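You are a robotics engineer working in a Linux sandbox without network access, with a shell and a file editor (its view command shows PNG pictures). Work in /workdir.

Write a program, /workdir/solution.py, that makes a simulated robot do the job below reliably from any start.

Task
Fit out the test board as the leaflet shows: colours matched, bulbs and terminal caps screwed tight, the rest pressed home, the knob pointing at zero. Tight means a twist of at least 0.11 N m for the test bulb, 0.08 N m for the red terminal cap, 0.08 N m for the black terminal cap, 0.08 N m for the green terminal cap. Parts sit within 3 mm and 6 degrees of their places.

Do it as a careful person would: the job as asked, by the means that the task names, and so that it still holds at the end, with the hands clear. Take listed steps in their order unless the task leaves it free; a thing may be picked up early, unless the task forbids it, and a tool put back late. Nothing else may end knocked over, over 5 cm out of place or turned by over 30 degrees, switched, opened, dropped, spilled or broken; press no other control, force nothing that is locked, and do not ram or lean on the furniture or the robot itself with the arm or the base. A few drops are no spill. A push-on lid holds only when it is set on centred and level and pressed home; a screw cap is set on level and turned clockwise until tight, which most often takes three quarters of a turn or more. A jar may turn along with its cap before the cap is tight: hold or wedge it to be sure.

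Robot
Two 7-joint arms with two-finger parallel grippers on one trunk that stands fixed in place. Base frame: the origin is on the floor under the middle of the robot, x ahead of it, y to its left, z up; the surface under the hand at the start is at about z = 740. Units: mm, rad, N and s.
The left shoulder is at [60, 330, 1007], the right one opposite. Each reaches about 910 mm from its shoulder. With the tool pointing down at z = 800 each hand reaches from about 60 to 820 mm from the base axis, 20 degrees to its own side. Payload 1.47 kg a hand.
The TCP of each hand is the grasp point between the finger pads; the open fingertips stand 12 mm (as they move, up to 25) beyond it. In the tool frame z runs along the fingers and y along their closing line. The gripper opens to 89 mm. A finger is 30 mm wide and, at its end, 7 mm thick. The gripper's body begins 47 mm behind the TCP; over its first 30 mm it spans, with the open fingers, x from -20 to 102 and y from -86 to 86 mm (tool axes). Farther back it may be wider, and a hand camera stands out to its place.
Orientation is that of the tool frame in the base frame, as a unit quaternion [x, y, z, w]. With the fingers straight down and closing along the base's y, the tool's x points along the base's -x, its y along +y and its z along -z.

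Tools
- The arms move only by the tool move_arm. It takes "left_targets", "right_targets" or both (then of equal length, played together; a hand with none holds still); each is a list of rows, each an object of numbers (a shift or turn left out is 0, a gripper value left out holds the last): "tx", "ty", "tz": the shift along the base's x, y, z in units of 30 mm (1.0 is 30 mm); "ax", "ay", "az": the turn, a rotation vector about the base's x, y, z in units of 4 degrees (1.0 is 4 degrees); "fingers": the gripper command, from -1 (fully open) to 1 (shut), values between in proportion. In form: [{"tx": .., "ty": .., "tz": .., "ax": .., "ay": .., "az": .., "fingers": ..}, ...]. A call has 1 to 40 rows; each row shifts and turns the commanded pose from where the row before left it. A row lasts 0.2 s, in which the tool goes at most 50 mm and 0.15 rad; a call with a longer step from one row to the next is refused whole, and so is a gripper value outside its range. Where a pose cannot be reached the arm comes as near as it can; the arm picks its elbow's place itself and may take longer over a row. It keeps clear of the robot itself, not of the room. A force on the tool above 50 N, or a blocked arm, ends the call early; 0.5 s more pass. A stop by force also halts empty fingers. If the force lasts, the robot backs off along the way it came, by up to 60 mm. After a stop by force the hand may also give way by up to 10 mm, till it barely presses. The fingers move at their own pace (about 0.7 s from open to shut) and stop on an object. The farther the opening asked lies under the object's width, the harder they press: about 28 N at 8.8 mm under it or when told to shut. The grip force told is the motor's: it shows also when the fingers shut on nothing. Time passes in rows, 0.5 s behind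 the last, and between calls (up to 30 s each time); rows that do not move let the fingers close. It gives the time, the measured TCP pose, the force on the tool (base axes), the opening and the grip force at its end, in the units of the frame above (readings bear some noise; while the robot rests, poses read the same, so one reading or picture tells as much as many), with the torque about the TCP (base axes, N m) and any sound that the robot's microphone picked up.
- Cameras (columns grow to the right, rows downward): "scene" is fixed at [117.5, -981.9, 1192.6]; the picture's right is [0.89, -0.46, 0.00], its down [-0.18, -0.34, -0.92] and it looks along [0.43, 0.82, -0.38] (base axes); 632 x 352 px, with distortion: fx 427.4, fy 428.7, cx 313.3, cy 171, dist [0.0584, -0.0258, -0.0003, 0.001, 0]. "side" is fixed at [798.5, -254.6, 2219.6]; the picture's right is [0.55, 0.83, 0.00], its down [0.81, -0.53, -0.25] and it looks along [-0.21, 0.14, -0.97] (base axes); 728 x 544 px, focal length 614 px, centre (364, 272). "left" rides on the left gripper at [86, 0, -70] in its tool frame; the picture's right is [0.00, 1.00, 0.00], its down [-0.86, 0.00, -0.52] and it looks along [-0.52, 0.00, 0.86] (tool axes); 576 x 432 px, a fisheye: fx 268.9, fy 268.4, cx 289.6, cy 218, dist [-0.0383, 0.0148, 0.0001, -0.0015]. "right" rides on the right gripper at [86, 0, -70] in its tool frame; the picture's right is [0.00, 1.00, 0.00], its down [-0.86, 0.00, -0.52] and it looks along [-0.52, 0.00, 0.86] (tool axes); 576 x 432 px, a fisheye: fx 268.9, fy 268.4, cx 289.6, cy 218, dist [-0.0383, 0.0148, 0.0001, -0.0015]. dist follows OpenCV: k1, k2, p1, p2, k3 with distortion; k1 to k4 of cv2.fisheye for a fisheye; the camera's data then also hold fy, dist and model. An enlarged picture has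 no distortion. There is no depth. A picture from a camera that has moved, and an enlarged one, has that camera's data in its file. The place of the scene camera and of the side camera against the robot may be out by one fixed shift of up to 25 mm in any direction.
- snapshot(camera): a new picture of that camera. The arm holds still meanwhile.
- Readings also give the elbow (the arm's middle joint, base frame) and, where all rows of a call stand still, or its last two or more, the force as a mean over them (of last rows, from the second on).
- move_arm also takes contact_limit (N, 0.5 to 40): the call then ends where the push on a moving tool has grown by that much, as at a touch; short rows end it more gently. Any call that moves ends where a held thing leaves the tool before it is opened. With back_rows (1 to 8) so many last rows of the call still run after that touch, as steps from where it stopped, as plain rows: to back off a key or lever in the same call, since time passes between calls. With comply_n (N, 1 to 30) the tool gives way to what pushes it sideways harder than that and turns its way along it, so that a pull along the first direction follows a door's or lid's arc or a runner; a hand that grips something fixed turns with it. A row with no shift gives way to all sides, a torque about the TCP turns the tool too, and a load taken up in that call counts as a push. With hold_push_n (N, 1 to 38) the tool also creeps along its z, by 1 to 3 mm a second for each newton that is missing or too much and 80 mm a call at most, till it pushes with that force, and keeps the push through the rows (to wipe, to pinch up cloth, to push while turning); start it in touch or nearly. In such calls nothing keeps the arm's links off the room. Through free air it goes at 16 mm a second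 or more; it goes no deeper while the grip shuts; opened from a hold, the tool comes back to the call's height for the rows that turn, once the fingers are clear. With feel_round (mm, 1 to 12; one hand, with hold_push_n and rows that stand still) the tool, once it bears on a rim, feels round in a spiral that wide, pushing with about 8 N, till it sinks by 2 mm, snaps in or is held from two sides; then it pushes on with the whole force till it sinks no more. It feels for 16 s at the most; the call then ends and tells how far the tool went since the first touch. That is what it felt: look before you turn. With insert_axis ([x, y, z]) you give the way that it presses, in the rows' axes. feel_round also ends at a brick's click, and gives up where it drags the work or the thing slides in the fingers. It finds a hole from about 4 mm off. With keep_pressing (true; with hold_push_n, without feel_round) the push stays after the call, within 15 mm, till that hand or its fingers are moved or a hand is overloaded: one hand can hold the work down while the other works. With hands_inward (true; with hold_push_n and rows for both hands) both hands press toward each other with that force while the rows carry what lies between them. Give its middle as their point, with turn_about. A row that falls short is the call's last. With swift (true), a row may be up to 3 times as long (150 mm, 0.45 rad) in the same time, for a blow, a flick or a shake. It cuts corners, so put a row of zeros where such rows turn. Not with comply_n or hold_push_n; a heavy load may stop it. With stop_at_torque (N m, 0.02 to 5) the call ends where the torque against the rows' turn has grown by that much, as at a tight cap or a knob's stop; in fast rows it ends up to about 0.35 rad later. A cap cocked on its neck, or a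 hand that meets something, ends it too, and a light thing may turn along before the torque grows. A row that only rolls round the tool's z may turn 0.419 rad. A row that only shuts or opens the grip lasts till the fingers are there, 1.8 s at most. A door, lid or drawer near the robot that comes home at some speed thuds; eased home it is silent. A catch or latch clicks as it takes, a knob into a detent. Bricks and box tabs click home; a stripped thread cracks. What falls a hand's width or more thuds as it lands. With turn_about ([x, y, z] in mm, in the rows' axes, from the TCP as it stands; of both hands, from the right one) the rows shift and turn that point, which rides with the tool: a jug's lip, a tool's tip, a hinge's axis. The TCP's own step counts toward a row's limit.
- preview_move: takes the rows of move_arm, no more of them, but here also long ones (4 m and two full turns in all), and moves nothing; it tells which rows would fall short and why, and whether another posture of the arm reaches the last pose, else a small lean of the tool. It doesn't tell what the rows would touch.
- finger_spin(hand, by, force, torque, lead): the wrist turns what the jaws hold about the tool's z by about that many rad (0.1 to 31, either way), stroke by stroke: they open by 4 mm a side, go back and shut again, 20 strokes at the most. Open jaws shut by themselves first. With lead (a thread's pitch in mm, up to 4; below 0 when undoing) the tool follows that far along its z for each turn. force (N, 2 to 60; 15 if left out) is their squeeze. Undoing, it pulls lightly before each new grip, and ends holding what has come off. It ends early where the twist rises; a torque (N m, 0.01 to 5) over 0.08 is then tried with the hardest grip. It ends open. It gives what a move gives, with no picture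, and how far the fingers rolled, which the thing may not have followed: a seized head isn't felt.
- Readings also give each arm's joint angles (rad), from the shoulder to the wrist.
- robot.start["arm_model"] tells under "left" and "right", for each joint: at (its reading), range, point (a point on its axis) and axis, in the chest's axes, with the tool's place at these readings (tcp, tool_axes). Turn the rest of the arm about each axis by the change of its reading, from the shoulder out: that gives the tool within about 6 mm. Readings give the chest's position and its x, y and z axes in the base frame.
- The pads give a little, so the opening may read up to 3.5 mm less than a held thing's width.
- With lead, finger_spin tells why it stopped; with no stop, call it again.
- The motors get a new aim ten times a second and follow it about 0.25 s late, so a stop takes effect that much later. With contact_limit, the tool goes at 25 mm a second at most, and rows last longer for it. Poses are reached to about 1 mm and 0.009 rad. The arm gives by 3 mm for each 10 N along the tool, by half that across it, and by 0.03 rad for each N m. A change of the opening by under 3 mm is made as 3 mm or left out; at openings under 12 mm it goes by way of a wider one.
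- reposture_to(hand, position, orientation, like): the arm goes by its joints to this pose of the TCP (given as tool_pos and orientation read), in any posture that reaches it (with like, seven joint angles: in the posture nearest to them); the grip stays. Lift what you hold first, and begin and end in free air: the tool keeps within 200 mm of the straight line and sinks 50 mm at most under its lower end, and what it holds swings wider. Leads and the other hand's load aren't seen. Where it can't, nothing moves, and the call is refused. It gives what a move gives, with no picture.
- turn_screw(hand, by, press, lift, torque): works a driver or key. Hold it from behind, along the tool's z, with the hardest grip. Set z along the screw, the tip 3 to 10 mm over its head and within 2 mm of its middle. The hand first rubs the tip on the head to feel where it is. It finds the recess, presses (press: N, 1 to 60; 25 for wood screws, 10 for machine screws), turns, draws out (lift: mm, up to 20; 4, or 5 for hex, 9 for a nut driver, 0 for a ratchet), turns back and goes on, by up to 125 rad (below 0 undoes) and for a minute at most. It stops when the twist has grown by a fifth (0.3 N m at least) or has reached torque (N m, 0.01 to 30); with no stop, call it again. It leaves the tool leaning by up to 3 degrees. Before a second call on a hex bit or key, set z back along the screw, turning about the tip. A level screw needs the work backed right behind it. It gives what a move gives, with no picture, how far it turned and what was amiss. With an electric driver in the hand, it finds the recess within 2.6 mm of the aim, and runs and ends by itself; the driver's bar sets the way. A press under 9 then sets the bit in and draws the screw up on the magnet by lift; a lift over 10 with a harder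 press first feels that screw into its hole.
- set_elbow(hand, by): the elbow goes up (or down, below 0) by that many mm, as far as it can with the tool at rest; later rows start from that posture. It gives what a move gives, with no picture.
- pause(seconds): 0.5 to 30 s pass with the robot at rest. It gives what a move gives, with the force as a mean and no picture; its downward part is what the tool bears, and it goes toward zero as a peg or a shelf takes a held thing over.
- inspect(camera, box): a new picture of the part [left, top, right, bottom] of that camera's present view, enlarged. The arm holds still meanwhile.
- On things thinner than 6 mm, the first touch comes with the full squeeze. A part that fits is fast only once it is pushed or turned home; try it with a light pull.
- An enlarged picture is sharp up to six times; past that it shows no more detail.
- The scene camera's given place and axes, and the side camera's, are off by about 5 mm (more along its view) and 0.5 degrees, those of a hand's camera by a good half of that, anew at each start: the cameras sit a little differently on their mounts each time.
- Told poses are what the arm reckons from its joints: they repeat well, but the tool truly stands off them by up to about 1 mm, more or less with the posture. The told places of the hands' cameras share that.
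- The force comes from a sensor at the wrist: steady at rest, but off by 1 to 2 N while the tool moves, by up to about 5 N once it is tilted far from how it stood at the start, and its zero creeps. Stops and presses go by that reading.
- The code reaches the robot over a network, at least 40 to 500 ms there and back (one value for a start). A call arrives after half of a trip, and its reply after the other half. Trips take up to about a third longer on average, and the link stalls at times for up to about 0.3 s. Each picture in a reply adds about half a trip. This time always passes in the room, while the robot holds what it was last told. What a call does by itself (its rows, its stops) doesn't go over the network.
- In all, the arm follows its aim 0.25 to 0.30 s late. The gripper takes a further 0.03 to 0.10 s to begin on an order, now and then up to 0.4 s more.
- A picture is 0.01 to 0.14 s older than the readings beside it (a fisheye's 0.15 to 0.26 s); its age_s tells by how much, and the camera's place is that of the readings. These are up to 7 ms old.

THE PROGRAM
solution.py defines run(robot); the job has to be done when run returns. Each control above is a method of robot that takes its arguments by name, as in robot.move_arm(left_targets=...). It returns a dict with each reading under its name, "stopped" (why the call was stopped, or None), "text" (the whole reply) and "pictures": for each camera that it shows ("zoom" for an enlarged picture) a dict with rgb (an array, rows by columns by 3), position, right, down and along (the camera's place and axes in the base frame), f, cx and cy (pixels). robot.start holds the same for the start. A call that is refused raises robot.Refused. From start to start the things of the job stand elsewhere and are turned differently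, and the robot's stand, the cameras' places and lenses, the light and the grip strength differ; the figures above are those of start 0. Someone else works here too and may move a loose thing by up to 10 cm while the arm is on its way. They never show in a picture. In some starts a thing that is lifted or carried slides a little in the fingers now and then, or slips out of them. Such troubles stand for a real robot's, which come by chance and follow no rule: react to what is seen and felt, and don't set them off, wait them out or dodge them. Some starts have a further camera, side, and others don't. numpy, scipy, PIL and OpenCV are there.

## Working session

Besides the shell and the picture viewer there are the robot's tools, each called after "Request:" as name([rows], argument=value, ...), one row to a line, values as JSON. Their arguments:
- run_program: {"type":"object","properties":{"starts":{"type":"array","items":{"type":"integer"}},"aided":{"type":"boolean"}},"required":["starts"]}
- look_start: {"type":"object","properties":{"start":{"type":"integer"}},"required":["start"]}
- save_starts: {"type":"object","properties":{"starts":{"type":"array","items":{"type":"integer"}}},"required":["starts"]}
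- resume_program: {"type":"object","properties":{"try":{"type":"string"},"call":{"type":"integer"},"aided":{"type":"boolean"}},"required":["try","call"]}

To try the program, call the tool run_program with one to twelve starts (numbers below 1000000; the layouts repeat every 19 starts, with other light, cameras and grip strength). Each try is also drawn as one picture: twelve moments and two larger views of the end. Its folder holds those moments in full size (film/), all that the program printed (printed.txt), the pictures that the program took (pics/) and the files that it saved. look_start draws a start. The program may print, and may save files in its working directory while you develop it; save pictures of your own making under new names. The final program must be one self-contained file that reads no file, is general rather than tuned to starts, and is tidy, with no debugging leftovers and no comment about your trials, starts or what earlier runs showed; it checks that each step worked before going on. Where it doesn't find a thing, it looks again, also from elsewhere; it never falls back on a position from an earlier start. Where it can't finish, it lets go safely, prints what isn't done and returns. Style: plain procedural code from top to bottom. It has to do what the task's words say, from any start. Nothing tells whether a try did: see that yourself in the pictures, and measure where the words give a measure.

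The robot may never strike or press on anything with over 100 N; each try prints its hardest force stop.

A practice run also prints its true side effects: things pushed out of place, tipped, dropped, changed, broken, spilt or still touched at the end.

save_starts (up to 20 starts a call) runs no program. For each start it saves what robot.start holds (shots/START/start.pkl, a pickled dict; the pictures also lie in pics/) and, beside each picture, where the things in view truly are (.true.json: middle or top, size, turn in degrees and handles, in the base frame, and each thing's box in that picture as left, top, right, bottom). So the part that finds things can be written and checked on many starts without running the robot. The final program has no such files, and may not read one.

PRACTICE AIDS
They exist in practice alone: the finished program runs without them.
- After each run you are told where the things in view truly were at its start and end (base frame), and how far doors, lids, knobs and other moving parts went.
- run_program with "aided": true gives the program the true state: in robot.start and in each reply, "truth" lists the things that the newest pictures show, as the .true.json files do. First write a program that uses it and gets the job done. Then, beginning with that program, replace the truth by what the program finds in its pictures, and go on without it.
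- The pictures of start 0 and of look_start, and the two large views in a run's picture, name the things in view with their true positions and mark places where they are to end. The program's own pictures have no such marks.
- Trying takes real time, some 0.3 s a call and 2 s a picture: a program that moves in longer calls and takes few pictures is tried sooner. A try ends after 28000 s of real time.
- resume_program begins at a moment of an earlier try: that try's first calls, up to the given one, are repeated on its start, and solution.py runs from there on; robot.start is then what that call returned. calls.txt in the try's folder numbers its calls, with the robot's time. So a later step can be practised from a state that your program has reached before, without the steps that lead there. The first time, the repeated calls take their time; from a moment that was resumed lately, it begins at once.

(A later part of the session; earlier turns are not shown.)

```bash
cd /workdir && cat dev/src/c_motion.py dev/src/d_views.py
```

```text
# ---------------------------------------------------------------- keeping clear of things

CELL = 2.0
MAP_CORNER = np.array([0.0, -900])
MAP_SHAPE = (620, 900)
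ROOMY = 12  # clearance for travelling
ARM_RADIUS = 70


def cells(points):
    index = ((np.asarray(points)[..., :2] - MAP_CORNER) / CELL).round().astype(int)
    return np.clip(index[..., 0], 0, MAP_SHAPE[0] - 1), np.clip(index[..., 1], 0, MAP_SHAPE[1] - 1)


def redraw(without=()):
    """Renews the map of heights from the fixtures and from the parts that are not in a hand."""
    heights = world.fixtures.copy()
    for part in world.parts:
        if part.pose is not None and not any(part is other for other in without):
            points = apply(part.pose, part.kind.points)
            np.maximum.at(heights, cells(points), points[:, 2])
    world.heights = {0: heights}


def heights(margin):
    """The map of heights with every thing grown by a margin; fingers may graze the bare table."""
    if margin not in world.heights:
        size = 2 * int(margin / CELL) + 1
        kernel = cv2.getStructuringElement(cv2.MORPH_ELLIPSE if margin <= ROOMY else cv2.MORPH_RECT, (size, size))
        grown = cv2.dilate(world.heights[0], kernel)
        world.heights[margin] = grown + margin * ((grown > world.table + 0.5) | (margin >= ROOMY))
    return world.heights[margin]


def free(points, margin):
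    return (points[:, 2] > heights(margin)[cells(points)]).all()


def outline(hand, width=None):
    """Points of a hand and of what it holds, in the tool frame."""
    points = hand_points(round(max(opening(hand), 0) if width is None else width))
    part = world.held[hand]
    return points if part is None else np.vstack([points, apply(part.grip[hand], part.kind.points[::4])])


def arm_points(hand, place, q):
    """Points along the middle of an arm, from its foot to its flange."""
    joints = [SHOULDER[hand] - 260 * Z, SHOULDER[hand], *elbow_and_wrist(hand, q), apply(place, -190 * Z)]
    return np.vstack([np.linspace(a, b, 6) for a, b in zip(joints, joints[1:])])


def fits(hand, place, q, points, margin):
    """Whether hand and arm keep off the table's things and off the arm's own foot."""
    arm, hand_in_base = arm_points(hand, place, q), apply(place, points)
    return (free(hand_in_base, margin) and free(arm[12:], ARM_RADIUS)
            and cdist(hand_in_base[::12], arm[:12]).min() > ARM_RADIUS + 25)


def gap_between_arms(first, second):
    """Each of the two is given as the points of its hand and the points along its arm."""
    return min(cdist(first[0], second[0]).min(), cdist(first[0], second[1]).min() - ARM_RADIUS,
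               cdist(first[1], second[0]).min() - ARM_RADIUS, cdist(first[1], second[1]).min() - 2 * ARM_RADIUS)


def limb(hand, place, q, points):
    return apply(place, points[::12]), arm_points(hand, place, q)


# ---------------------------------------------------------------- moving

def call(name, **arguments):
    try:
        reply = getattr(world.robot, name)(**arguments)
    except world.robot.Refused as refusal:
        log("refused", name, refusal)  #DBG
        raise Setback(f"{name} was refused: {refusal}") from None
    if "left_tool_pos" in reply:
        world.readings = reply
    for line in re.findall(r"heard:(.*)", reply["text"]):
        world.sounds += re.findall(r"[a-z]+", line)
    record(name, arguments, reply)  #DBG
    return reply


def tool(hand):
    return pose(Rotation.from_quat(world.readings[hand + "_orientation"]).as_matrix(),
                world.readings[hand + "_tool_pos"])


def joints(hand):
    return np.array(world.readings[hand + "_joint angles"])


def opening(hand):
    return world.readings[hand + "_width"]


def finger_command(width):
    return float(np.clip(1 - 2 * width / OPEN, -1, 1))


def set_fingers(hand, width):
    call("move_arm", **{hand + "_targets": [{"fingers": finger_command(width)}]})
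    return opening(hand)


def between(start, goal, step):
    """Poses on the straight way to a goal, no more than a step or a row's turn apart."""
    distance, angle = apart(start, goal)
    swing = twist(start, goal)
    return [pose(Rotation.from_rotvec(t * swing).as_matrix() @ start[:3, :3], (1 - t) * start[:3, 3] + t * goal[:3, 3])
            for t in np.linspace(0, 1, int(max(distance / step, angle / 7)) + 2)[1:]]


def follow(hand, way, **options):
    """Moves through the poses and lets the arm settle. Returns why it was stopped, or None."""
    rows = [dict(zip(("tx", "ty", "tz", "ax", "ay", "az"),
                     np.r_[(b[:3, 3] - a[:3, 3]) / 30, np.degrees(twist(a, b)) / 4].tolist()))
            for a, b in zip([tool(hand)] + way, way)] + [{}, {}]
    for first in range(0, len(rows), 40):
        stopped = call("move_arm", **{hand + "_targets": rows[first:first + 40]}, **options)["stopped"]
        if stopped:
            return stopped
    return None


def straight(hand, goal, step=30.0):
    return follow(hand, between(tool(hand), goal, step))


def approach(hand, goal, along, limit=5, slowly=5):
    """Goes to a pose along a direction, the last millimetres slowly, and stops at a touch.

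    Returns how far short of the pose it is.
    """
    distance = (goal - tool(hand))[:3, 3] @ along
    lined_up, near = (shift(-back * along) @ goal for back in (max(distance - 15, slowly), slowly))
    way = between(tool(hand), lined_up, 5) + between(lined_up, near, 5) + between(near, goal, 1.3)
    follow(hand, way, contact_limit=limit)
    return (goal - tool(hand))[:3, 3] @ along


def swing(hand, goal, q):
    """Moves by the joints to a pose, in parts if the arm finds no way at once. Returns why it stopped, or None."""
    log("swing", hand, goal[:3, 3], "dq", q - joints(hand))  #DBG
    for parts in (1, 4, 9):
        stops = [(tool_at(hand, stop), stop) for stop in np.linspace(joints(hand), q, parts + 1)[1:-1]]
        try:
            for place, like in stops + [(goal, q)]:
                stopped = call("reposture_to", hand=hand, position=place[:3, 3].tolist(), like=like.tolist(),
                               orientation=Rotation.from_matrix(place[:3, :3]).as_quat().tolist())["stopped"]
                if stopped:
                    return stopped
            return None
        except Setback:
            continue
    return "no way was found"


def passable(hand, way, margin):
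    """Whether a hand can pass through these poses and postures while the other holds still.

    With no margin given, only the other arm is in question, as on the way straight up.
    """
    points, other = outline(hand), OTHER[hand]
    still = limb(other, tool(other), joints(other), outline(other))
    least_gap = min(35, gap_between_arms(limb(hand, tool(hand), joints(hand), points), still) - 3)
    return (all(margin is None or fits(hand, place, q, points, margin) for place, q in way)
            and all(gap_between_arms(limb(hand, place, q, points), still) > least_gap for place, q in way))


def can_slide(hand, start, goal, margin):
    """Whether the straight way is clear; start and goal are a pose and its posture each."""
    way = between(start[0], goal[0], 15)
    return passable(hand, list(zip(way, np.linspace(start[1], goal[1], len(way) + 1)[1:])), margin)


def can_swing(hand, start, goal):
    """Whether the even move of all joints is clear, and keeps so near the line that the arm will take it."""
    count = int((np.abs(goal[1] - start[1]) * [700, 700, 700, 600, 300, 300, 130]).max() / 20) + 3
    way = [(tool_at(hand, q), q) for q in np.linspace(start[1], goal[1], count)]
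    track = np.array([place[:3, 3] for place, _ in way])
    return (np.linalg.norm(track - np.linspace(track[0], track[-1], count), axis=1).max() < 160
            and track[:, 2].min() > track[[0, -1], 2].min() - 30 and passable(hand, way, ROOMY))


def raised(hand, stop, level):
    """A pose and its posture lifted to a level, and drawn toward the shoulder if the arm needs that."""
    place, q = stop
    inward = unit((SHOULDER[hand] - place[:3, 3]) * [1, 1, 0])
    for back in (0, 30, 70, 120) if level > place[2, 3] + 5 else ():
        lifted = shift((level - place[2, 3]) * Z + back * inward) @ place
        lifted_q = posture(hand, lifted, q)
        if lifted_q is not None:
            return lifted, lifted_q
    return stop


def detours(hand, start, goal):
    """Yields lists of stops between two others: none, one midway on the line or by the joints, one by the shoulder."""
    yield []
    q = (start[1] + goal[1]) / 2
    on_line = pose(tool_at(hand, q)[:3, :3], (start[0][:3, 3] + goal[0][:3, 3]) / 2)
    for place, near in ((on_line, q), (beside_shoulder(hand, 35), None), (beside_shoulder(hand, 0), None)):
        if posture(hand, place, near) is not None:
            yield [(place, posture(hand, place, near))]
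    yield [(tool_at(hand, q), q)]


def next_leg(hand, goal):
    """The first leg of a clear way to a goal: the pose, and the posture if it is to go by the joints.

    Short ways go straight. Others go up, across by the joints, perhaps by way of a further stop, and down.
    """
    here, ideal = (tool(hand), joints(hand)), posture(hand, tool(hand), joints(hand))
    end = goal, posture(hand, goal, here[1])
    short = (end[1] is not None and apart(here[0], goal)[1] < 30 and np.linalg.norm((goal - here[0])[:2, 3]) < 260
             and can_slide(hand, here, end, ROOMY if np.linalg.norm((goal - here[0])[:2, 3]) > 40 else 2))
    if short and (ideal is None or np.abs(ideal - here[1]).max() < 0.7 or not free(apply(here[0], outline(hand)), 40)):
        return goal, None
    end = goal, posture(hand, goal)
    ways = []
    for rise in (0, 150, 200, 250, 300) if end[1] is not None else ():
        up, over = (raised(hand, stop, world.table + rise) for stop in (here, end))
        ways += [(number, rise, up, stops + [over]) for number, stops in enumerate(detours(hand, up, over))]
    for _, _, up, stops in sorted(ways, key=lambda way: way[:2]):
        if (all(can_swing(hand, a, b) for a, b in zip([up] + stops, stops))
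                and can_slide(hand, stops[-1], end, 2) and can_slide(hand, here, up, None)):
            return stops[0] if up is here else (up[0], None)
    return (goal, None) if short else None


def way_out(hand):
    """A straight leg toward its own side for a hand that is hemmed in, or None."""
    here = tool(hand), joints(hand)
    for aside, rise, back in product((150, 60, 0), (40, 0), (0, 60)):
        goal = shift([-back, SIDE[hand] * aside, rise]) @ here[0]
        q = posture(hand, goal, here[1])
        if aside + rise + back and q is not None and can_slide(hand, here, (goal, q), 2):
            return goal, None
    return None


def travel(hand, goal, width=None):
    """Takes a hand through free air to a goal, with the other hand out of the way if need be."""
    if width is not None and abs(opening(hand) - width) > 2:
        set_fingers(hand, width)
    misses = 0
    for _ in range(8):
        leg = next_leg(hand, goal)
        if leg is None and goal is REST[hand]:
            leg = way_out(hand)
        elif leg is None and world.held[OTHER[hand]] is None and not resting(OTHER[hand]):
            rest(OTHER[hand])
            leg = next_leg(hand, goal)
        if leg is None:
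            raise Setback("there is no clear way for the " + hand + " hand")
        if straight(hand, leg[0]) if leg[1] is None else swing(hand, *leg):
            raise Setback("the " + hand + " hand was stopped on its way")
        if close(tool(hand), goal, 3, 1.5):
            return
        misses += not close(tool(hand), leg[0], 3, 1.5)
        if misses > 1:
            break
    raise Setback("the " + hand + " hand did not get there")


def beside_shoulder(hand, bearing):
    outward = heading(SIDE[hand] * bearing)
    return frame(outward, -Z, SHOULDER[hand] + 370 * outward)


REST = {hand: beside_shoulder(hand, 35) for hand in HANDS}
RESTING_LIMB = {hand: limb(hand, REST[hand], posture(hand, REST[hand]), hand_points(round(OPEN))) for hand in HANDS}


def resting(hand):
    return apart(tool(hand), REST[hand])[0] < 20


def rest(hand):
    if not resting(hand):
        travel(hand, REST[hand])


# ---------------------------------------------------------------- pictures

def camera_pose(picture):
    return frame(picture["right"], picture["along"], picture["position"])


def photo(hand, target, radius):
    """An enlarged picture from a hand's camera of what lies within a radius round a point."""
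    lens = world.robot.start["pictures"][hand]
    x, y, z = apply(inverse(tool(hand) @ world.mount[hand] @ world.mount_error[hand]), target)
    off_axis = np.arctan2(np.hypot(x, y), z)
    middle = [lens["cx"], lens["cy"]] + lens["f"] * off_axis * (1 + lens["dist"][0] * off_axis ** 2) * unit([x, y])
    half = np.clip(lens["f"] * np.arctan2(radius, np.linalg.norm([x, y, z])), 40, 150)
    middle = np.clip(middle, half, np.array(lens["rgb"].shape[1::-1]) - half)
    picture = call("inspect", camera=hand, box=[int(v) for v in np.r_[middle - half, middle + half]])["pictures"]["zoom"]
    view = SimpleNamespace(hand=hand, rgb=picture["rgb"], f=picture["f"], told=camera_pose(picture),
                           centre=np.array([picture["cx"], picture["cy"]]),
                           hands={h: (tool(h), max(round(opening(h)), 0)) for h in HANDS})
    record_view(view)  #DBG
    return view


def eye(view):
    return view.told @ world.mount_error[view.hand]


def project(view, points):
    local = apply(inverse(eye(view)), points)
    return view.f * local[..., :2] / np.maximum(local[..., 2:], 1.0) + view.centre


def onto_level(view, pixels, level):
    """Where the rays of pixels meet a level plane."""
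    camera, flat = eye(view), (np.asarray(pixels, float) - view.centre) / view.f
    rays = np.concatenate([flat, np.ones(flat.shape[:-1] + (1,))], -1) @ camera[:3, :3].T
    return camera[:3, 3] + rays * (level - camera[2, 3]) / rays[..., 2:]


def viewpoint(hand, target, direction, distance, outward, pitch):
    """The tool pose whose camera looks at a target along a direction, pitched off the tool's z."""
    place = frame(outward, direction) @ turn(Y, pitch)
    return shift(target - distance * unit(direction) - apply(place, world.mount[hand][:3, 3])) @ place


def look(target, radius, distance, direction=-Z, hands=HANDS, yaw=0):
    """Moves a camera to look at a point, as nearly along the direction as it can, and takes a picture."""
    choices = []
    for hand, tilt, side, spin, pitch in product(hands, (0, 14, 28, 42), range(0, 360, 45), (0, -50, 50), (14, 26, 2)):
        if tilt or not side:
            along = -Z * np.cos(np.radians(tilt)) + heading(side) * np.sin(np.radians(tilt))
            outward = apply(turn(Z, yaw + spin), target - SHOULDER[hand]) * [1, 1, 0]
            cost = (np.degrees(np.arccos(np.clip(along @ unit(direction), -1, 1))) + abs(spin) / 4 + abs(pitch - 14) / 4
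                    + np.linalg.norm(target - tool(hand)[:3, 3]) / 100)
            choices.append((cost, hand, along, outward, pitch))
    tried = 0
    for _, hand, along, outward, pitch in sorted(choices, key=lambda choice: choice[0]):
        place = viewpoint(hand, target, along, distance, outward, pitch)
        q = posture(hand, place)
        if q is not None and fits(hand, place, q, outline(hand, OPEN), ROOMY) and tried < 4:
            tried += 1
            try:
                travel(hand, place, OPEN)
                return photo(hand, target, radius)
            except Setback:
                log("look failed", target)  #DBG
    return None


def survey():
    """Pictures of the whole table from above, each place from two sides; each survey from other spots."""
    views, aside = [], 45 * heading(135 * world.surveys) * bool(world.surveys)
    world.surveys += 1
    for hand in HANDS:
        rest(OTHER[hand])
        for column, y in enumerate((80, 240, 400, 560)):
            for x in (320, 550, 780)[::1 if column % 2 == 0 else -1]:
                views.append(look(aside + [x, SIDE[hand] * y, world.table], 180, 370, hands=[hand]))
    return [view for view in views if view is not None]


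def begin(robot):
    """What is known before anything has been looked at: whatever stands far off may be tall."""
    world.robot, world.readings, world.sounds = robot, robot.start, []
    world.steps, world.parts, world.held = list(STEPS), [], dict.fromkeys(HANDS)
    world.to_look_at, world.failed_grasps, world.not_done = [], [], []
    world.surveys, world.survey_due = 0, False
    world.mount = {h: inverse(tool(h)) @ camera_pose(robot.start["pictures"][h]) for h in HANDS}
    world.mount_error = {h: np.eye(4) for h in HANDS}
    world.cast = dict.fromkeys(HANDS, (0.0, 0.0))
    world.table = 740.0
    x = MAP_CORNER[0] + CELL * np.arange(MAP_SHAPE[0])
    profile = np.interp(x, [560, 720, 860, 862], [100, 280, 280, 900])
    world.fixtures = np.tile(world.table + profile[:, None], (1, MAP_SHAPE[1])).astype(np.float32)
    redraw()
```

```bash
cd /workdir && cat dev/src/f_fit.py dev/src/g_find.py
```

```text
# ---------------------------------------------------------------- fitting a part's edges to pictures

PROFILE_STEP = 0.2
ROLLS = np.arange(-90, 90, 2)


def hidden(points, camera, body):
    """Which points a convex solid hides from a camera, all in the solid's frame."""
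    height = points @ body.planes[:, :3].T + body.planes[:, 3] + 0.05
    rate = (camera - points) @ body.planes[:, :3].T + 1e-9
    crossing = -height / rate
    return np.where(rate < 0, crossing, 0).max(1) < np.where(rate > 0, crossing, 1).min(1)


def visible_edges(kind, place, view):
    """The numbers of the edge samples that a view shows, and which of those lie on a solid's outline."""
    edges, camera = kind.edges, eye(view)[:3, 3]
    local = apply(inverse(place), camera)
    facing = np.einsum("nfk,nk->nf", edges.faces, local - edges.points) > 0
    rim = facing[:, 0] != facing[:, 1]
    crease = facing.all(1) & ((edges.faces[:, 0] * edges.faces[:, 1]).sum(1) < 0.75) & (kind.family != "lens")
    points = apply(place, edges.points)
    chosen = np.flatnonzero((rim | crease) & (points[:, 2] > world.fixtures[cells(points)] - 2))
    for number, body in enumerate(kind.solids):
        chosen = chosen[(edges.solid[chosen] == number) | ~hidden(edges.points[chosen], local, body)]
    for hand_pose, width in view.hands.values():
        if np.linalg.norm(hand_pose[:3, 3] - place[:3, 3]) < 200:
            for body in finger_solids(width):
                points = apply(inverse(hand_pose) @ place, edges.points[chosen])
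                chosen = chosen[~hidden(points, apply(inverse(hand_pose), camera), body)]
    pixels = project(view, apply(place, edges.points[chosen]))
    chosen = chosen[((pixels > 4) & (pixels < np.array(view.rgb.shape[1::-1]) - 5)).all(1)]
    return chosen, rim[chosen]


def edge_profiles(kind, place, view, axes, reach):
    """For each visible edge sample: how it moves across its edge for small moves about the axes,
    how much the picture looks like that edge at each distance across, and its weight."""
    chosen, rim = visible_edges(kind, place, view)
    count = int(reach / PROFILE_STEP)
    if len(chosen) < 5:
        return np.zeros((0, 6)), np.zeros((0, 2 * count + 1)), np.zeros(0)
    edges = kind.edges
    points = apply(place, edges.points[chosen])
    pixels = project(view, points)
    scale = view.f / apply(inverse(eye(view)), points)[:, 2:]
    along = project(view, apply(place, edges.points[chosen] + edges.along[chosen])) - pixels
    weight = edges.length[chosen] * np.minimum(np.linalg.norm(along / scale, axis=1), 1)
    along = unit(along)
    across = along[:, ::-1] * [1, -1]
    outward = project(view, apply(place, edges.points[chosen] + edges.faces[chosen].sum(1))) - pixels
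    across *= np.where((across * outward).sum(1, keepdims=True) < 0, -1, 1)
    moves = [project(view, apply(axes @ small_move(change) @ inverse(axes), points)) - pixels for change in np.eye(6)]
    slopes = np.einsum("jnk,nk->nj", moves, across / scale)

    blur = max(0.2 * float(np.median(scale)), 0.8)
    smooth = cv2.GaussianBlur(np.float32(view.rgb), (0, 0), blur)
    line = pixels[:, None] + PROFILE_STEP * np.arange(-count, count + 1)[:, None] * (scale * across)[:, None]

    def tone_at(offset):
        where = np.float32(line + offset[:, None])
        return tones(view, cv2.remap(smooth, where, None, cv2.INTER_LINEAR, borderMode=cv2.BORDER_REPLICATE))

    sharp, skew = (np.linalg.norm((tone_at(blur * way) - tone_at(-blur * way)) * [1.5, 1.5, 1], axis=-1)
                   for way in (across, along))
    crest = sharp / (cv2.dilate(sharp, np.ones((1, 7))) + 1e-6)
    score = crest ** 2 * sharp ** 2 / (sharp ** 2 + 2 * skew ** 2 + 0.07 ** 2)
    tone = tone_at(0 * across)
    step_out = np.r_[np.ones(7), 0, -np.ones(7)][None] / 14
    for number, body in enumerate(kind.solids):
        own = rim & (edges.solid[chosen] == number)
        if own.any():
            score[own] += cv2.filter2D(np.float64(likeness(tone[own], body.colour)), -1, step_out)
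        if body.colour != kind.colour:
            weight[own] *= 1.5
    return slopes, score, weight


def refine(kind, place, sights, axes, spread):
    """The pose near this one whose edges fit the pictures best, and how well they fit.

    Each sight is a view and the pose, in that view, of the frame in which place and axes are given.
    The spread tells how far the pose may be off along and about the axes, in mm and degrees.
    """
    random = np.random.default_rng(0)
    spread, total, fit, most = np.array(spread, float), np.zeros(6), 0.0, 0.0
    for share in (1, 0.5, 0.2) if sights else ():
        reach = min(2.5 * share * (spread[:3].max() + spread[3:].max() / 3), 12) + 2
        slopes, score, weight = (np.concatenate(a) for a in zip(*(
            edge_profiles(kind, base @ place, view, base @ axes, reach) for view, base in sights)))
        if weight.sum() < 15:
            return place, 0.0
        most = max(most, weight.sum())  # a pose gains nothing by hiding its edges
        weight, rows = weight / most, np.arange(len(weight))
        mean, scatter = np.zeros(6), np.diag(spread * share)
        for softness in (0.6, 0.5, 0.4, 0.3, 0.3, 0.2, 0.2, 0.15):
            soft = cv2.GaussianBlur(score, (21, 1), softness * (0.5 + share) / PROFILE_STEP)
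            trials = mean + random.standard_normal((900 if softness == 0.6 else 250, 6)) @ scatter.T
            columns = np.clip((trials @ slopes.T / PROFILE_STEP + soft.shape[1] / 2).astype(int), 0, soft.shape[1] - 1)
            fits_of_trials = soft[rows, columns] @ weight
            best = np.argsort(0.008 * (((total + trials) / spread) ** 2).sum(1) - fits_of_trials)[:25]
            scatter = np.linalg.cholesky(1.3 * np.cov(trials[best].T) + np.diag((0.01 * spread) ** 2))
            mean, fit = trials[best[:12]].mean(0), fits_of_trials[best[:12]].mean()
        place, total = axes @ small_move(mean) @ inverse(axes) @ place, total + mean
    return place, float(fit)


def pin_scores(kind, place, view):
    """For each of the ROLLS of a capacitor: how much a view shows thin things just where its pins would be."""
    foot = apply(place, -4 * Z)
    zoom = 4 * apply(inverse(eye(view)), foot)[2] / view.f
    corner = project(view, foot) * zoom - 64
    crop = cv2.warpAffine(view.rgb, np.column_stack([zoom * np.eye(2), -corner]), (128, 128), borderMode=cv2.BORDER_REPLICATE)
    crop = cv2.GaussianBlur(crop, (0, 0), 0.8)
    odd = np.linalg.norm(tones(view, crop) - tones(view, cv2.medianBlur(crop, 35)), axis=-1)
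    odd = np.float32(odd / (odd + 0.12))
    behind, scores = apply(inverse(place), eye(view)[:3, 3])[2] > 0, []
    for roll in ROLLS:
        body, *two_pins = (project(view, apply(place @ turn(Z, roll), s.points)) * zoom - corner - 4 for s in kind.solids)
        mask = paint(paint(np.zeros((120, 120), np.float32), two_pins[0], 1), two_pins[1], 1)
        if behind:
            paint(mask, body, 0)
        pattern = mask - cv2.GaussianBlur(mask, (0, 0), 6)
        scores.append((cv2.matchTemplate(odd, pattern, cv2.TM_CCORR).max() - 0.04 * mask.sum()) / 16)
    return np.array(scores)


def find_pins(kind, place, views, doubt=np.inf):
    """A capacitor's pose rolled, and turned end for end if need be, so that its pins are where the views show them.

    The doubt tells by about how many degrees its roll may be off.
    """
    ends = [place, end_for_end(kind, place)]
    scores = np.array([sum((pin_scores(kind, end, view) for view in views), 0 * ROLLS) for end in ends])
    end, roll = np.unravel_index((scores + [[1], [0]] - (ROLLS / doubt) ** 2).argmax(), scores.shape)
    log("    pins", scores.max(1), ROLLS[scores[0].argmax()], ROLLS[roll])  #DBG
    return ends[end] @ turn(Z, ROLLS[roll])


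def end_for_end(kind, place):
    return place @ shift(kind.top * Z) @ turn(X, 180)


def bore_score(kind, place, view):
    """How much darker than its rim a view shows the middle of a part's foot, less a half of what a bore gives."""
    if unit(apply(inverse(place), eye(view)[:3, 3]))[2] > -0.3:
        return 0.0
    rings = lathe([(r, 0) for r in (np.array([0.3, 0.55, 0.8, 1.25, 1.3]) * (6 if kind.family == "lens" else 3.2))])
    pixels = np.float32(project(view, apply(place, rings))).reshape(5, -1, 2)
    brightness = tones(view, cv2.remap(view.rgb, pixels, None, cv2.INTER_LINEAR, borderMode=cv2.BORDER_REPLICATE))[..., 2]
    log("      bore", kind.name, view.number, float(unit(apply(inverse(place), eye(view)[:3, 3]))[2]), float(np.median(brightness[3:]) - np.percentile(brightness[:3], 30)))  #DBG
    return np.median(brightness[3:]) - np.percentile(brightness[:3], 30) - 0.4


def find_bore(kind, place, views):
    """A small part's pose, turned end for end if the views show its bore at the other end."""
    return max((place, end_for_end(kind, place)), key=lambda end: sum(bore_score(kind, end, view) for view in views))


def aim_pointer(place, view):
    """The knob's pose turned about its axis so that its x follows the thin white line on its top."""
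    x, y = np.mgrid[-20:20.1:0.2, -20:20.1:0.2]
    top = np.stack([x, y, np.full(x.shape, KNOB.top)], -1)
    grey = cv2.remap(np.float32(view.rgb.mean(2)), np.float32(project(view, apply(place, top))), None, cv2.INTER_LINEAR)
    thin = cv2.morphologyEx(grey, cv2.MORPH_TOPHAT, np.ones((25, 25))) * (np.hypot(x, y) < 14.5)
    labels = cv2.connectedComponents(np.uint8(thin >= np.percentile(thin[np.hypot(x, y) < 10], 98) / 2))[1]
    line = top[labels == np.bincount(labels[np.hypot(x, y) < 10])[1:].argmax() + 1]
    along = np.linalg.eigh(np.cov(line.T))[1][:, -1]
    return place @ frame(along * np.sign(along @ line.mean(0)), Z)


# ---------------------------------------------------------------- finding the loose parts

PATCH_STEP = 1.25
GOOD_FIT = 1.05


def cast_onto(view, points, level):
    """Where points appear on a level plane as seen from a view's camera."""
    camera = eye(view)[:3, 3]
    rays = points - camera
    return camera[:2] + rays[:, :2] * (camera[2] - level) / np.maximum(-rays[:, 2:], 15)


def shows(view, point, radius):
    """Whether a view takes in all that lies within a radius of a point."""
    pixels = project(view, point + radius * np.array([X, Y, -X, -Y]))
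    return bool(((pixels > 0) & (pixels < view.rgb.shape[1::-1])).all())


def on_board(spot):
    return spot[2] > world.board[2, 3]


def evidence(view, spot, reach, known, sought):
    """The colours round a spot, seen from above, and where they tell nothing: off the table and at known bodies.

    For a spot on the board, only those of its bodies count that have the colour that is sought.
    """
    half = int((reach + 95) / PATCH_STEP)
    corner, shape = spot[:2] - half * PATCH_STEP, (2 * half + 1,) * 2
    rgb = overhead(view, view.rgb, corner, shape, PATCH_STEP, spot[2])
    usable = paint(np.zeros(shape, np.uint8), (cast_onto(view, world.table_top, spot[2]) - corner)[:, ::-1] / PATCH_STEP, 1)
    bodies = [body for colour, body in world.clutter if colour == sought or not on_board(spot)]
    bodies += [apply(place, body.points) for place, width in view.hands.values() for body in finger_solids(width)]
    for body in bodies + [apply(part.pose, part.kind.corners) for part in known]:
        paint(usable, (cast_onto(view, body, spot[2]) - corner)[:, ::-1] / PATCH_STEP, 0)
    usable = np.float32(cv2.erode(usable, np.ones((3, 3))) * np.isfinite(rgb[..., 0]))
    tone, doubt = tones(view, np.nan_to_num(rgb)), int(on_board(spot))

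    @lru_cache(None)
    def like(colour):
        return np.float32(np.maximum((1 + doubt) * likeness(tone, colour) - doubt, -1) * usable)

    return SimpleNamespace(view=view, corner=corner, level=spot[2], usable=usable, colour=like)


def match(kind, place, patches_seen, reach):
    """Slides a part's silhouettes over the patches. Gives the best pose, its score in square mm of
    matching colour, that score's share of the area in view, and the share of the area that is in view."""
    count = int(reach / PATCH_STEP)
    score, layers = np.zeros((2 * count + 1,) * 2, np.float32), []
    for patch in patches_seen:
        outlines = [(cast_onto(patch.view, apply(place, body.points), patch.level) - patch.corner) / PATCH_STEP
                    for body in kind.solids]
        low = np.maximum(np.vstack(outlines).min(0).astype(int), count)
        high = np.minimum(np.vstack(outlines).max(0).astype(int) + 2, len(patch.usable) - count)
        if (high - low).min() < 2:
            continue
        masks = {body.colour: np.zeros(high - low, np.float32) for body in kind.solids}
        for body, points in zip(kind.solids, outlines):
            paint(masks[body.colour], (points - low)[:, ::-1], 1)
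        window = np.s_[low[0] - count:high[0] + count, low[1] - count:high[1] + count]
        for colour, mask in masks.items():
            colours = patch.colour(colour)[window]
            if colour != kind.colour:
                mask, colours = mask * (1 - masks[kind.colour]), np.maximum(colours, -0.3)
            score += cv2.matchTemplate(colours, mask, cv2.TM_CCORR)
            layers.append((patch.usable[window], mask))
    i, j = np.unravel_index(score.argmax(), score.shape)
    in_view = sum((usable[i:i + len(mask), j:j + mask.shape[1]] * mask).sum() for usable, mask in layers)
    return SimpleNamespace(kind=kind, pose=shift(PATCH_STEP * np.array([i - count, j - count, 0])) @ place,
                           score=score.max() * PATCH_STEP ** 2 / len(patches_seen), share=score.max() / (in_view + 1),
                           in_view=in_view / (sum(mask.sum() for _, mask in layers) + 1))


def middle(part):
    return apply(part.pose, part.kind.middle)


def laid(kind, attitude, spot, level):
    """The pose of a part in this attitude, with its middle over a spot and its lowest point at a level."""
    lowest = apply(attitude, kind.corners)[:, 2].min()
    return shift([*(spot[:2] - apply(attitude, kind.middle)[:2]), level - lowest]) @ attitude


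def rack_distance(spot):
    """How far a spot lies outside the nearest rack; below 0 within it."""
    return min([-cv2.pointPolygonTest(np.float32(rack[::2, :2]), spot[:2].tolist(), True) for rack in world.racks] + [99])


def levels_at(spot):
    """The heights over the table at which a part may rest at a spot."""
    if on_board(spot):
        return [BOARD_HEIGHT, BOARD_HEIGHT + 13]
    return [0] * bool(rack_distance(spot) > -25) + [RACK_HEIGHT] * bool(rack_distance(spot) < 10)


def usual_poses(kind, spot):
    """The ways in which a part mostly stands or lies at a spot."""
    if kind.small:
        ways = [(np.eye(4), level) for level in levels_at(spot)]
    else:
        rolls = (0, 90) if kind.family == "capacitor" else (0,)
        ways = [(turn(Z, yaw) @ turn(Y, kind.lying) @ turn(Z, roll), level)
                for yaw, roll, level in product(range(0, 360, 15), rolls, levels_at(spot))]
        if not on_board(spot) and rack_distance(spot) < (45 if kind.family == "capacitor" else 15):
            yaws = (0,) if kind.round else range(0, 180, 15)
            ways += [(turn(Z, yaw), 4.5 if kind is BULB else RACK_HEIGHT + kind.bottom) for yaw in yaws]
    return [laid(kind, attitude, spot, world.table + level) for attitude, level in ways]


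def tumbled_poses(kind, spot):
    """Poses of all attitudes at a spot, in coarse steps."""
    steps = product(range(0, 360, 30), range(0, 181, 30), (0,) if kind.round else (0, 45, 90, 135), levels_at(spot))
    return [laid(kind, turn(Z, yaw) @ turn(Y, tilt) @ turn(Z, roll), spot, world.table + level)
            for yaw, tilt, roll, level in steps if 0 < tilt < 180 or yaw < (1 if kind.round else 45)]


def level_axes(part):
    """Axes through a part's middle: z up, x along the part if it lies."""
    return frame(part.pose[:3, 2] if abs(part.pose[2, 2]) < 0.9 else part.pose[:3, 0], Z, middle(part))


def settle(part, views, spread=(2, 2, 0.3, 0.5, 0.5, 6)):
    """A part's pose fitted to the views, and how well it fits."""
    kind, sights, axes = part.kind, [(view, np.eye(4)) for view in views], level_axes(part)
    place, fit = refine(kind, part.pose, sights, axes, spread)
    if kind.family == "capacitor":
        return refine(kind, find_pins(kind, place, views), sights, axes, (0.5, 0.5, 0.2, 0.5, 0.5, 1))
    if kind.small and (kind.family != "lens" or abs(place[2, 2]) > 0.7):
        place = find_bore(kind, place, views)
    return aim_pointer(place, views[0]) if kind is KNOB and place[2, 2] > 0.7 and views else place, fit


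def examine(part, views):
    """Settles a part as it is, and a small one also upright and on its side, as those look much alike."""
    kind, options = part.kind, [settle(part, views)]
    level = apply(part.pose, kind.corners)[:, 2].min()
    attitudes_to_try = [np.eye(4)] + [turn(Z, yaw) @ turn(Y, 90) for yaw in range(0, 360, 24)]
    for attitude in attitudes_to_try if kind.small and options[0][1] > 0.3 else ():
        place, fit = settle(SimpleNamespace(kind=kind, pose=laid(kind, attitude, middle(part), level)), views)
        options.append((place, fit - 0.02))
    log("      examine", kind.name, np.array([fit for _, fit in options])) if kind.small else None  #DBG
    return max(options, key=lambda option: option[1])


def plausibility(part):
    """1 for a part that rests on something; less if it hovers, pierces the table or is sunk into something."""
    points, body = apply(part.pose, part.kind.points), apply(part.pose, part.kind.solids[0].points)
    sunk = np.mean(body[:, 2] < world.fixtures[cells(body)] - 2.5) + 0.5 * (points[:, 2].min() < world.table - 3)
    return max(1 - sunk, 0.1) * (0.8 if free(points - 3 * Z, 2) else 1)


def check_leaning(part, views):
    """Takes a part as leaning on something if that fits the views clearly better."""
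    if len(views) > 1 and not part.kind.small:
        place, fit = settle(part, views, (3, 3, 4, 8, 10, 4))
        tilt = np.degrees(np.linalg.norm(place[:3, 2] - part.pose[:3, 2] if part.kind.round else twist(part.pose, place)))
        log("    leaning", part.kind.name, part.fit, fit, float(tilt), place[:3, 3] - part.pose[:3, 3])  #DBG
        if fit > part.fit + (0.08 if tilt > 3 else 0.25):
            part.pose, part.fit = place, fit


def views_of(views, spot, radius, most=3):
    """The views that show a spot most nearly from above."""
    showing = [view for view in views if shows(view, spot, radius)] or [view for view in views if shows(view, spot, 0)]
    return sorted(showing, key=lambda view: -unit(eye(view)[:3, 3] - spot)[2])[:most]


def gather(views, spot, reach, known, colour):
    return [evidence(view, spot, reach, known, colour) for view in views_of(views, spot, 30)]


def matches(kinds, poses, views, spot, reach, known):
    """Kinds and poses whose silhouettes match the colours round a spot, those that explain most first."""
    patches_seen, found = gather(views, spot, reach, known, kinds[0].colour), []
    near = (slice(int(85 / PATCH_STEP), -int(85 / PATCH_STEP)),) * 2
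    if sum(np.maximum(patch.colour(kinds[0].colour)[near], 0).sum() for patch in patches_seen) > 40 * len(patches_seen):
        for kind in kinds:
            rough = sorted((match(kind, place, patches_seen, reach) for place in poses(kind, spot)), key=lambda f: -f.score)
            found += [match(kind, f.pose, patches_seen, 5) for f in rough[:16]]
    return sorted((f for f in found if f.share > 0.35 and f.in_view > 0.35 and f.score > 90
                   and all(np.linalg.norm(middle(f) - middle(part)) > 15 for part in known)), key=lambda f: -f.score)


def polish(found, patches_seen):
    """A match turned and lifted in ever finer steps for as long as its silhouettes match better."""
    for size in (1, 1, 0.5, 0.5):
        for change in size * np.diag([0, 0, 5, 12, 12, 12])[2:]:
            axes = level_axes(found)
            trials = [axes @ small_move(way * change) @ inverse(axes) @ found.pose for way in (1, -1)]
            found = max([found] + [match(found.kind, place, patches_seen, 4) for place in trials], key=lambda f: f.score)
    return found


def alike(first, second):
    """Whether two matches are of the same kind and in much the same attitude."""
    return (first.kind is second.kind and first.pose[:3, 2] @ second.pose[:3, 2] > 0.85
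            and (first.kind.round or abs(first.pose[:3, 0] @ second.pose[:3, 0]) > 0.6))


def rivals(found):
    """The best few matches that differ from each other, of those that explain much the same as the first."""
    distinct = []
    for f in found:
        if (f.score > 0.65 * found[0].score and np.linalg.norm((middle(f) - middle(found[0]))[:2]) < found[0].kind.radius
                and not any(alike(f, other) for other in distinct)):
            distinct.append(f)
    return distinct[:5]


def explanations(kinds, views, spot, reach, known):
    """What the largest thing round a spot may be, as kinds with poses, the likeliest first.

    Tumbled poses are tried where no usual one fits well, and have to fit better.
    """
    found = matches(kinds, usual_poses, views, spot, reach, known)
    if found:
        spot, reach = np.r_[middle(found[0])[:2], spot[2]], found[0].kind.radius
        found = rivals(matches(kinds, usual_poses, views, spot, reach, known))
    for f in found:
        f.pose, f.fit = examine(f, views_of(views, middle(f), f.kind.radius))
    for f in sorted(found, key=lambda f: -f.fit * np.sqrt(f.score))[:1]:
        check_leaning(f, views_of(views, middle(f), f.kind.radius))
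    if all(f.fit < GOOD_FIT for f in found) and len(views_of(views, spot, 30)) > 1:
        for f in rivals(matches(kinds, tumbled_poses, views, spot, reach, known)):
            f = polish(f, gather(views, np.r_[middle(f)[:2], spot[2]], 20, known, f.kind.colour))
            for spread in ((2, 2, 3, 8, 8, 8), (1, 1, 1.5, 4, 4, 4)):
                f.pose, f.fit = settle(f, views_of(views, middle(f), f.kind.radius), spread)
            f.fit -= 0.15
            f.tumbled = True  #DBG
            found.append(f)
    for f in found:
        f.merit = f.fit * plausibility(f) * np.sqrt(f.score / max(other.score for other in found))
        log("    maybe", "T" * hasattr(f, "tumbled"), f.kind.name, middle(f), "axis", f.pose[:3, 2], "score", float(f.score), float(f.share), float(f.in_view), "fit", f.fit, "pl", float(plausibility(f)), "merit", float(f.merit))  #DBG
    return sorted(found, key=lambda f: -f.merit)


def spots_of(views, colour):
    """Where the views show a colour on the open table: spots, each with how far the colour reaches round it."""
    open_table = footprint(world.table_top) & (world.fixtures < world.table + RACK_HEIGHT + 1)
    images = [likeness(tones(view, view.rgb), colour) for view in views]
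    mask = np.any([mosaic(views, images, world.table + level) > 0.2 for level in (10, 30, 55)], axis=0)
    for patch in patches(opened(~opened(~mask, 3) & open_table, 4), 90):
        tiles = np.maximum(np.ceil(np.ptp(patch, axis=0) / 80), 1)
        tile_of = np.minimum((patch - patch.min(0)) // (np.ptp(patch, axis=0) / tiles + 0.01), tiles - 1) @ [100, 1]
        for points in (patch[tile_of == tile] for tile in np.unique(tile_of)):
            yield np.r_[(points.min(0) + points.max(0)) / 2, world.table + 12], np.ptp(points, axis=0).max() / 2 + 4


def detect(views, kinds, known):
    """The parts of these kinds, each kind as often as it is listed, that the views show besides the known ones.

    The board is searched only for what is not found on the table.
    """
    things, chosen = [], []
    board_spots = [(apply(world.board, [x, y, 12]), 64) for x in (-57, 57) for y in (-123, 0, 123)]
    for colour in sorted({kind.colour for kind in kinds}):
        wanted = [kind for kind in kinds if kind.colour == colour]
        sorts = [kind for kind in KINDS if any(kind is k for k in wanted)]
        for spot, reach in [*spots_of(views, colour), *board_spots]:
            for _ in range(3):
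                if on_board(spot) and sum(t[0].kind.colour == colour and t[0].fit > 0.7 for t in things) >= len(wanted):
                    break
                thing = explanations(sorts, views, spot, reach, known + [thing[0] for thing in things])
                if not thing or thing[0].fit < (0.65 if on_board(spot) else 0.45):
                    break
                things.append(thing)
    worth, best = np.zeros((len(things), len(kinds))), {}
    for (row, thing), (column, kind) in product(enumerate(things), enumerate(kinds)):
        best[row, column] = next((part for part in thing if part.kind is kind and part.fit > 0.45), None)
        if best[row, column] is not None:
            worth[row, column] = best[row, column].merit * np.sqrt(max(part.share for part in thing))
    for part in filter(None, (best[pair] for pair in zip(*linear_sum_assignment(-worth)))):
        chosen.append(SimpleNamespace(kind=part.kind, pose=part.pose, fit=part.fit, grip={}, done=False, setbacks=0))
        log("  found", part.kind.name, middle(part), "axis", part.pose[:3, 2], "share", float(part.share), "fit", part.fit)  #DBG
    return chosen
```

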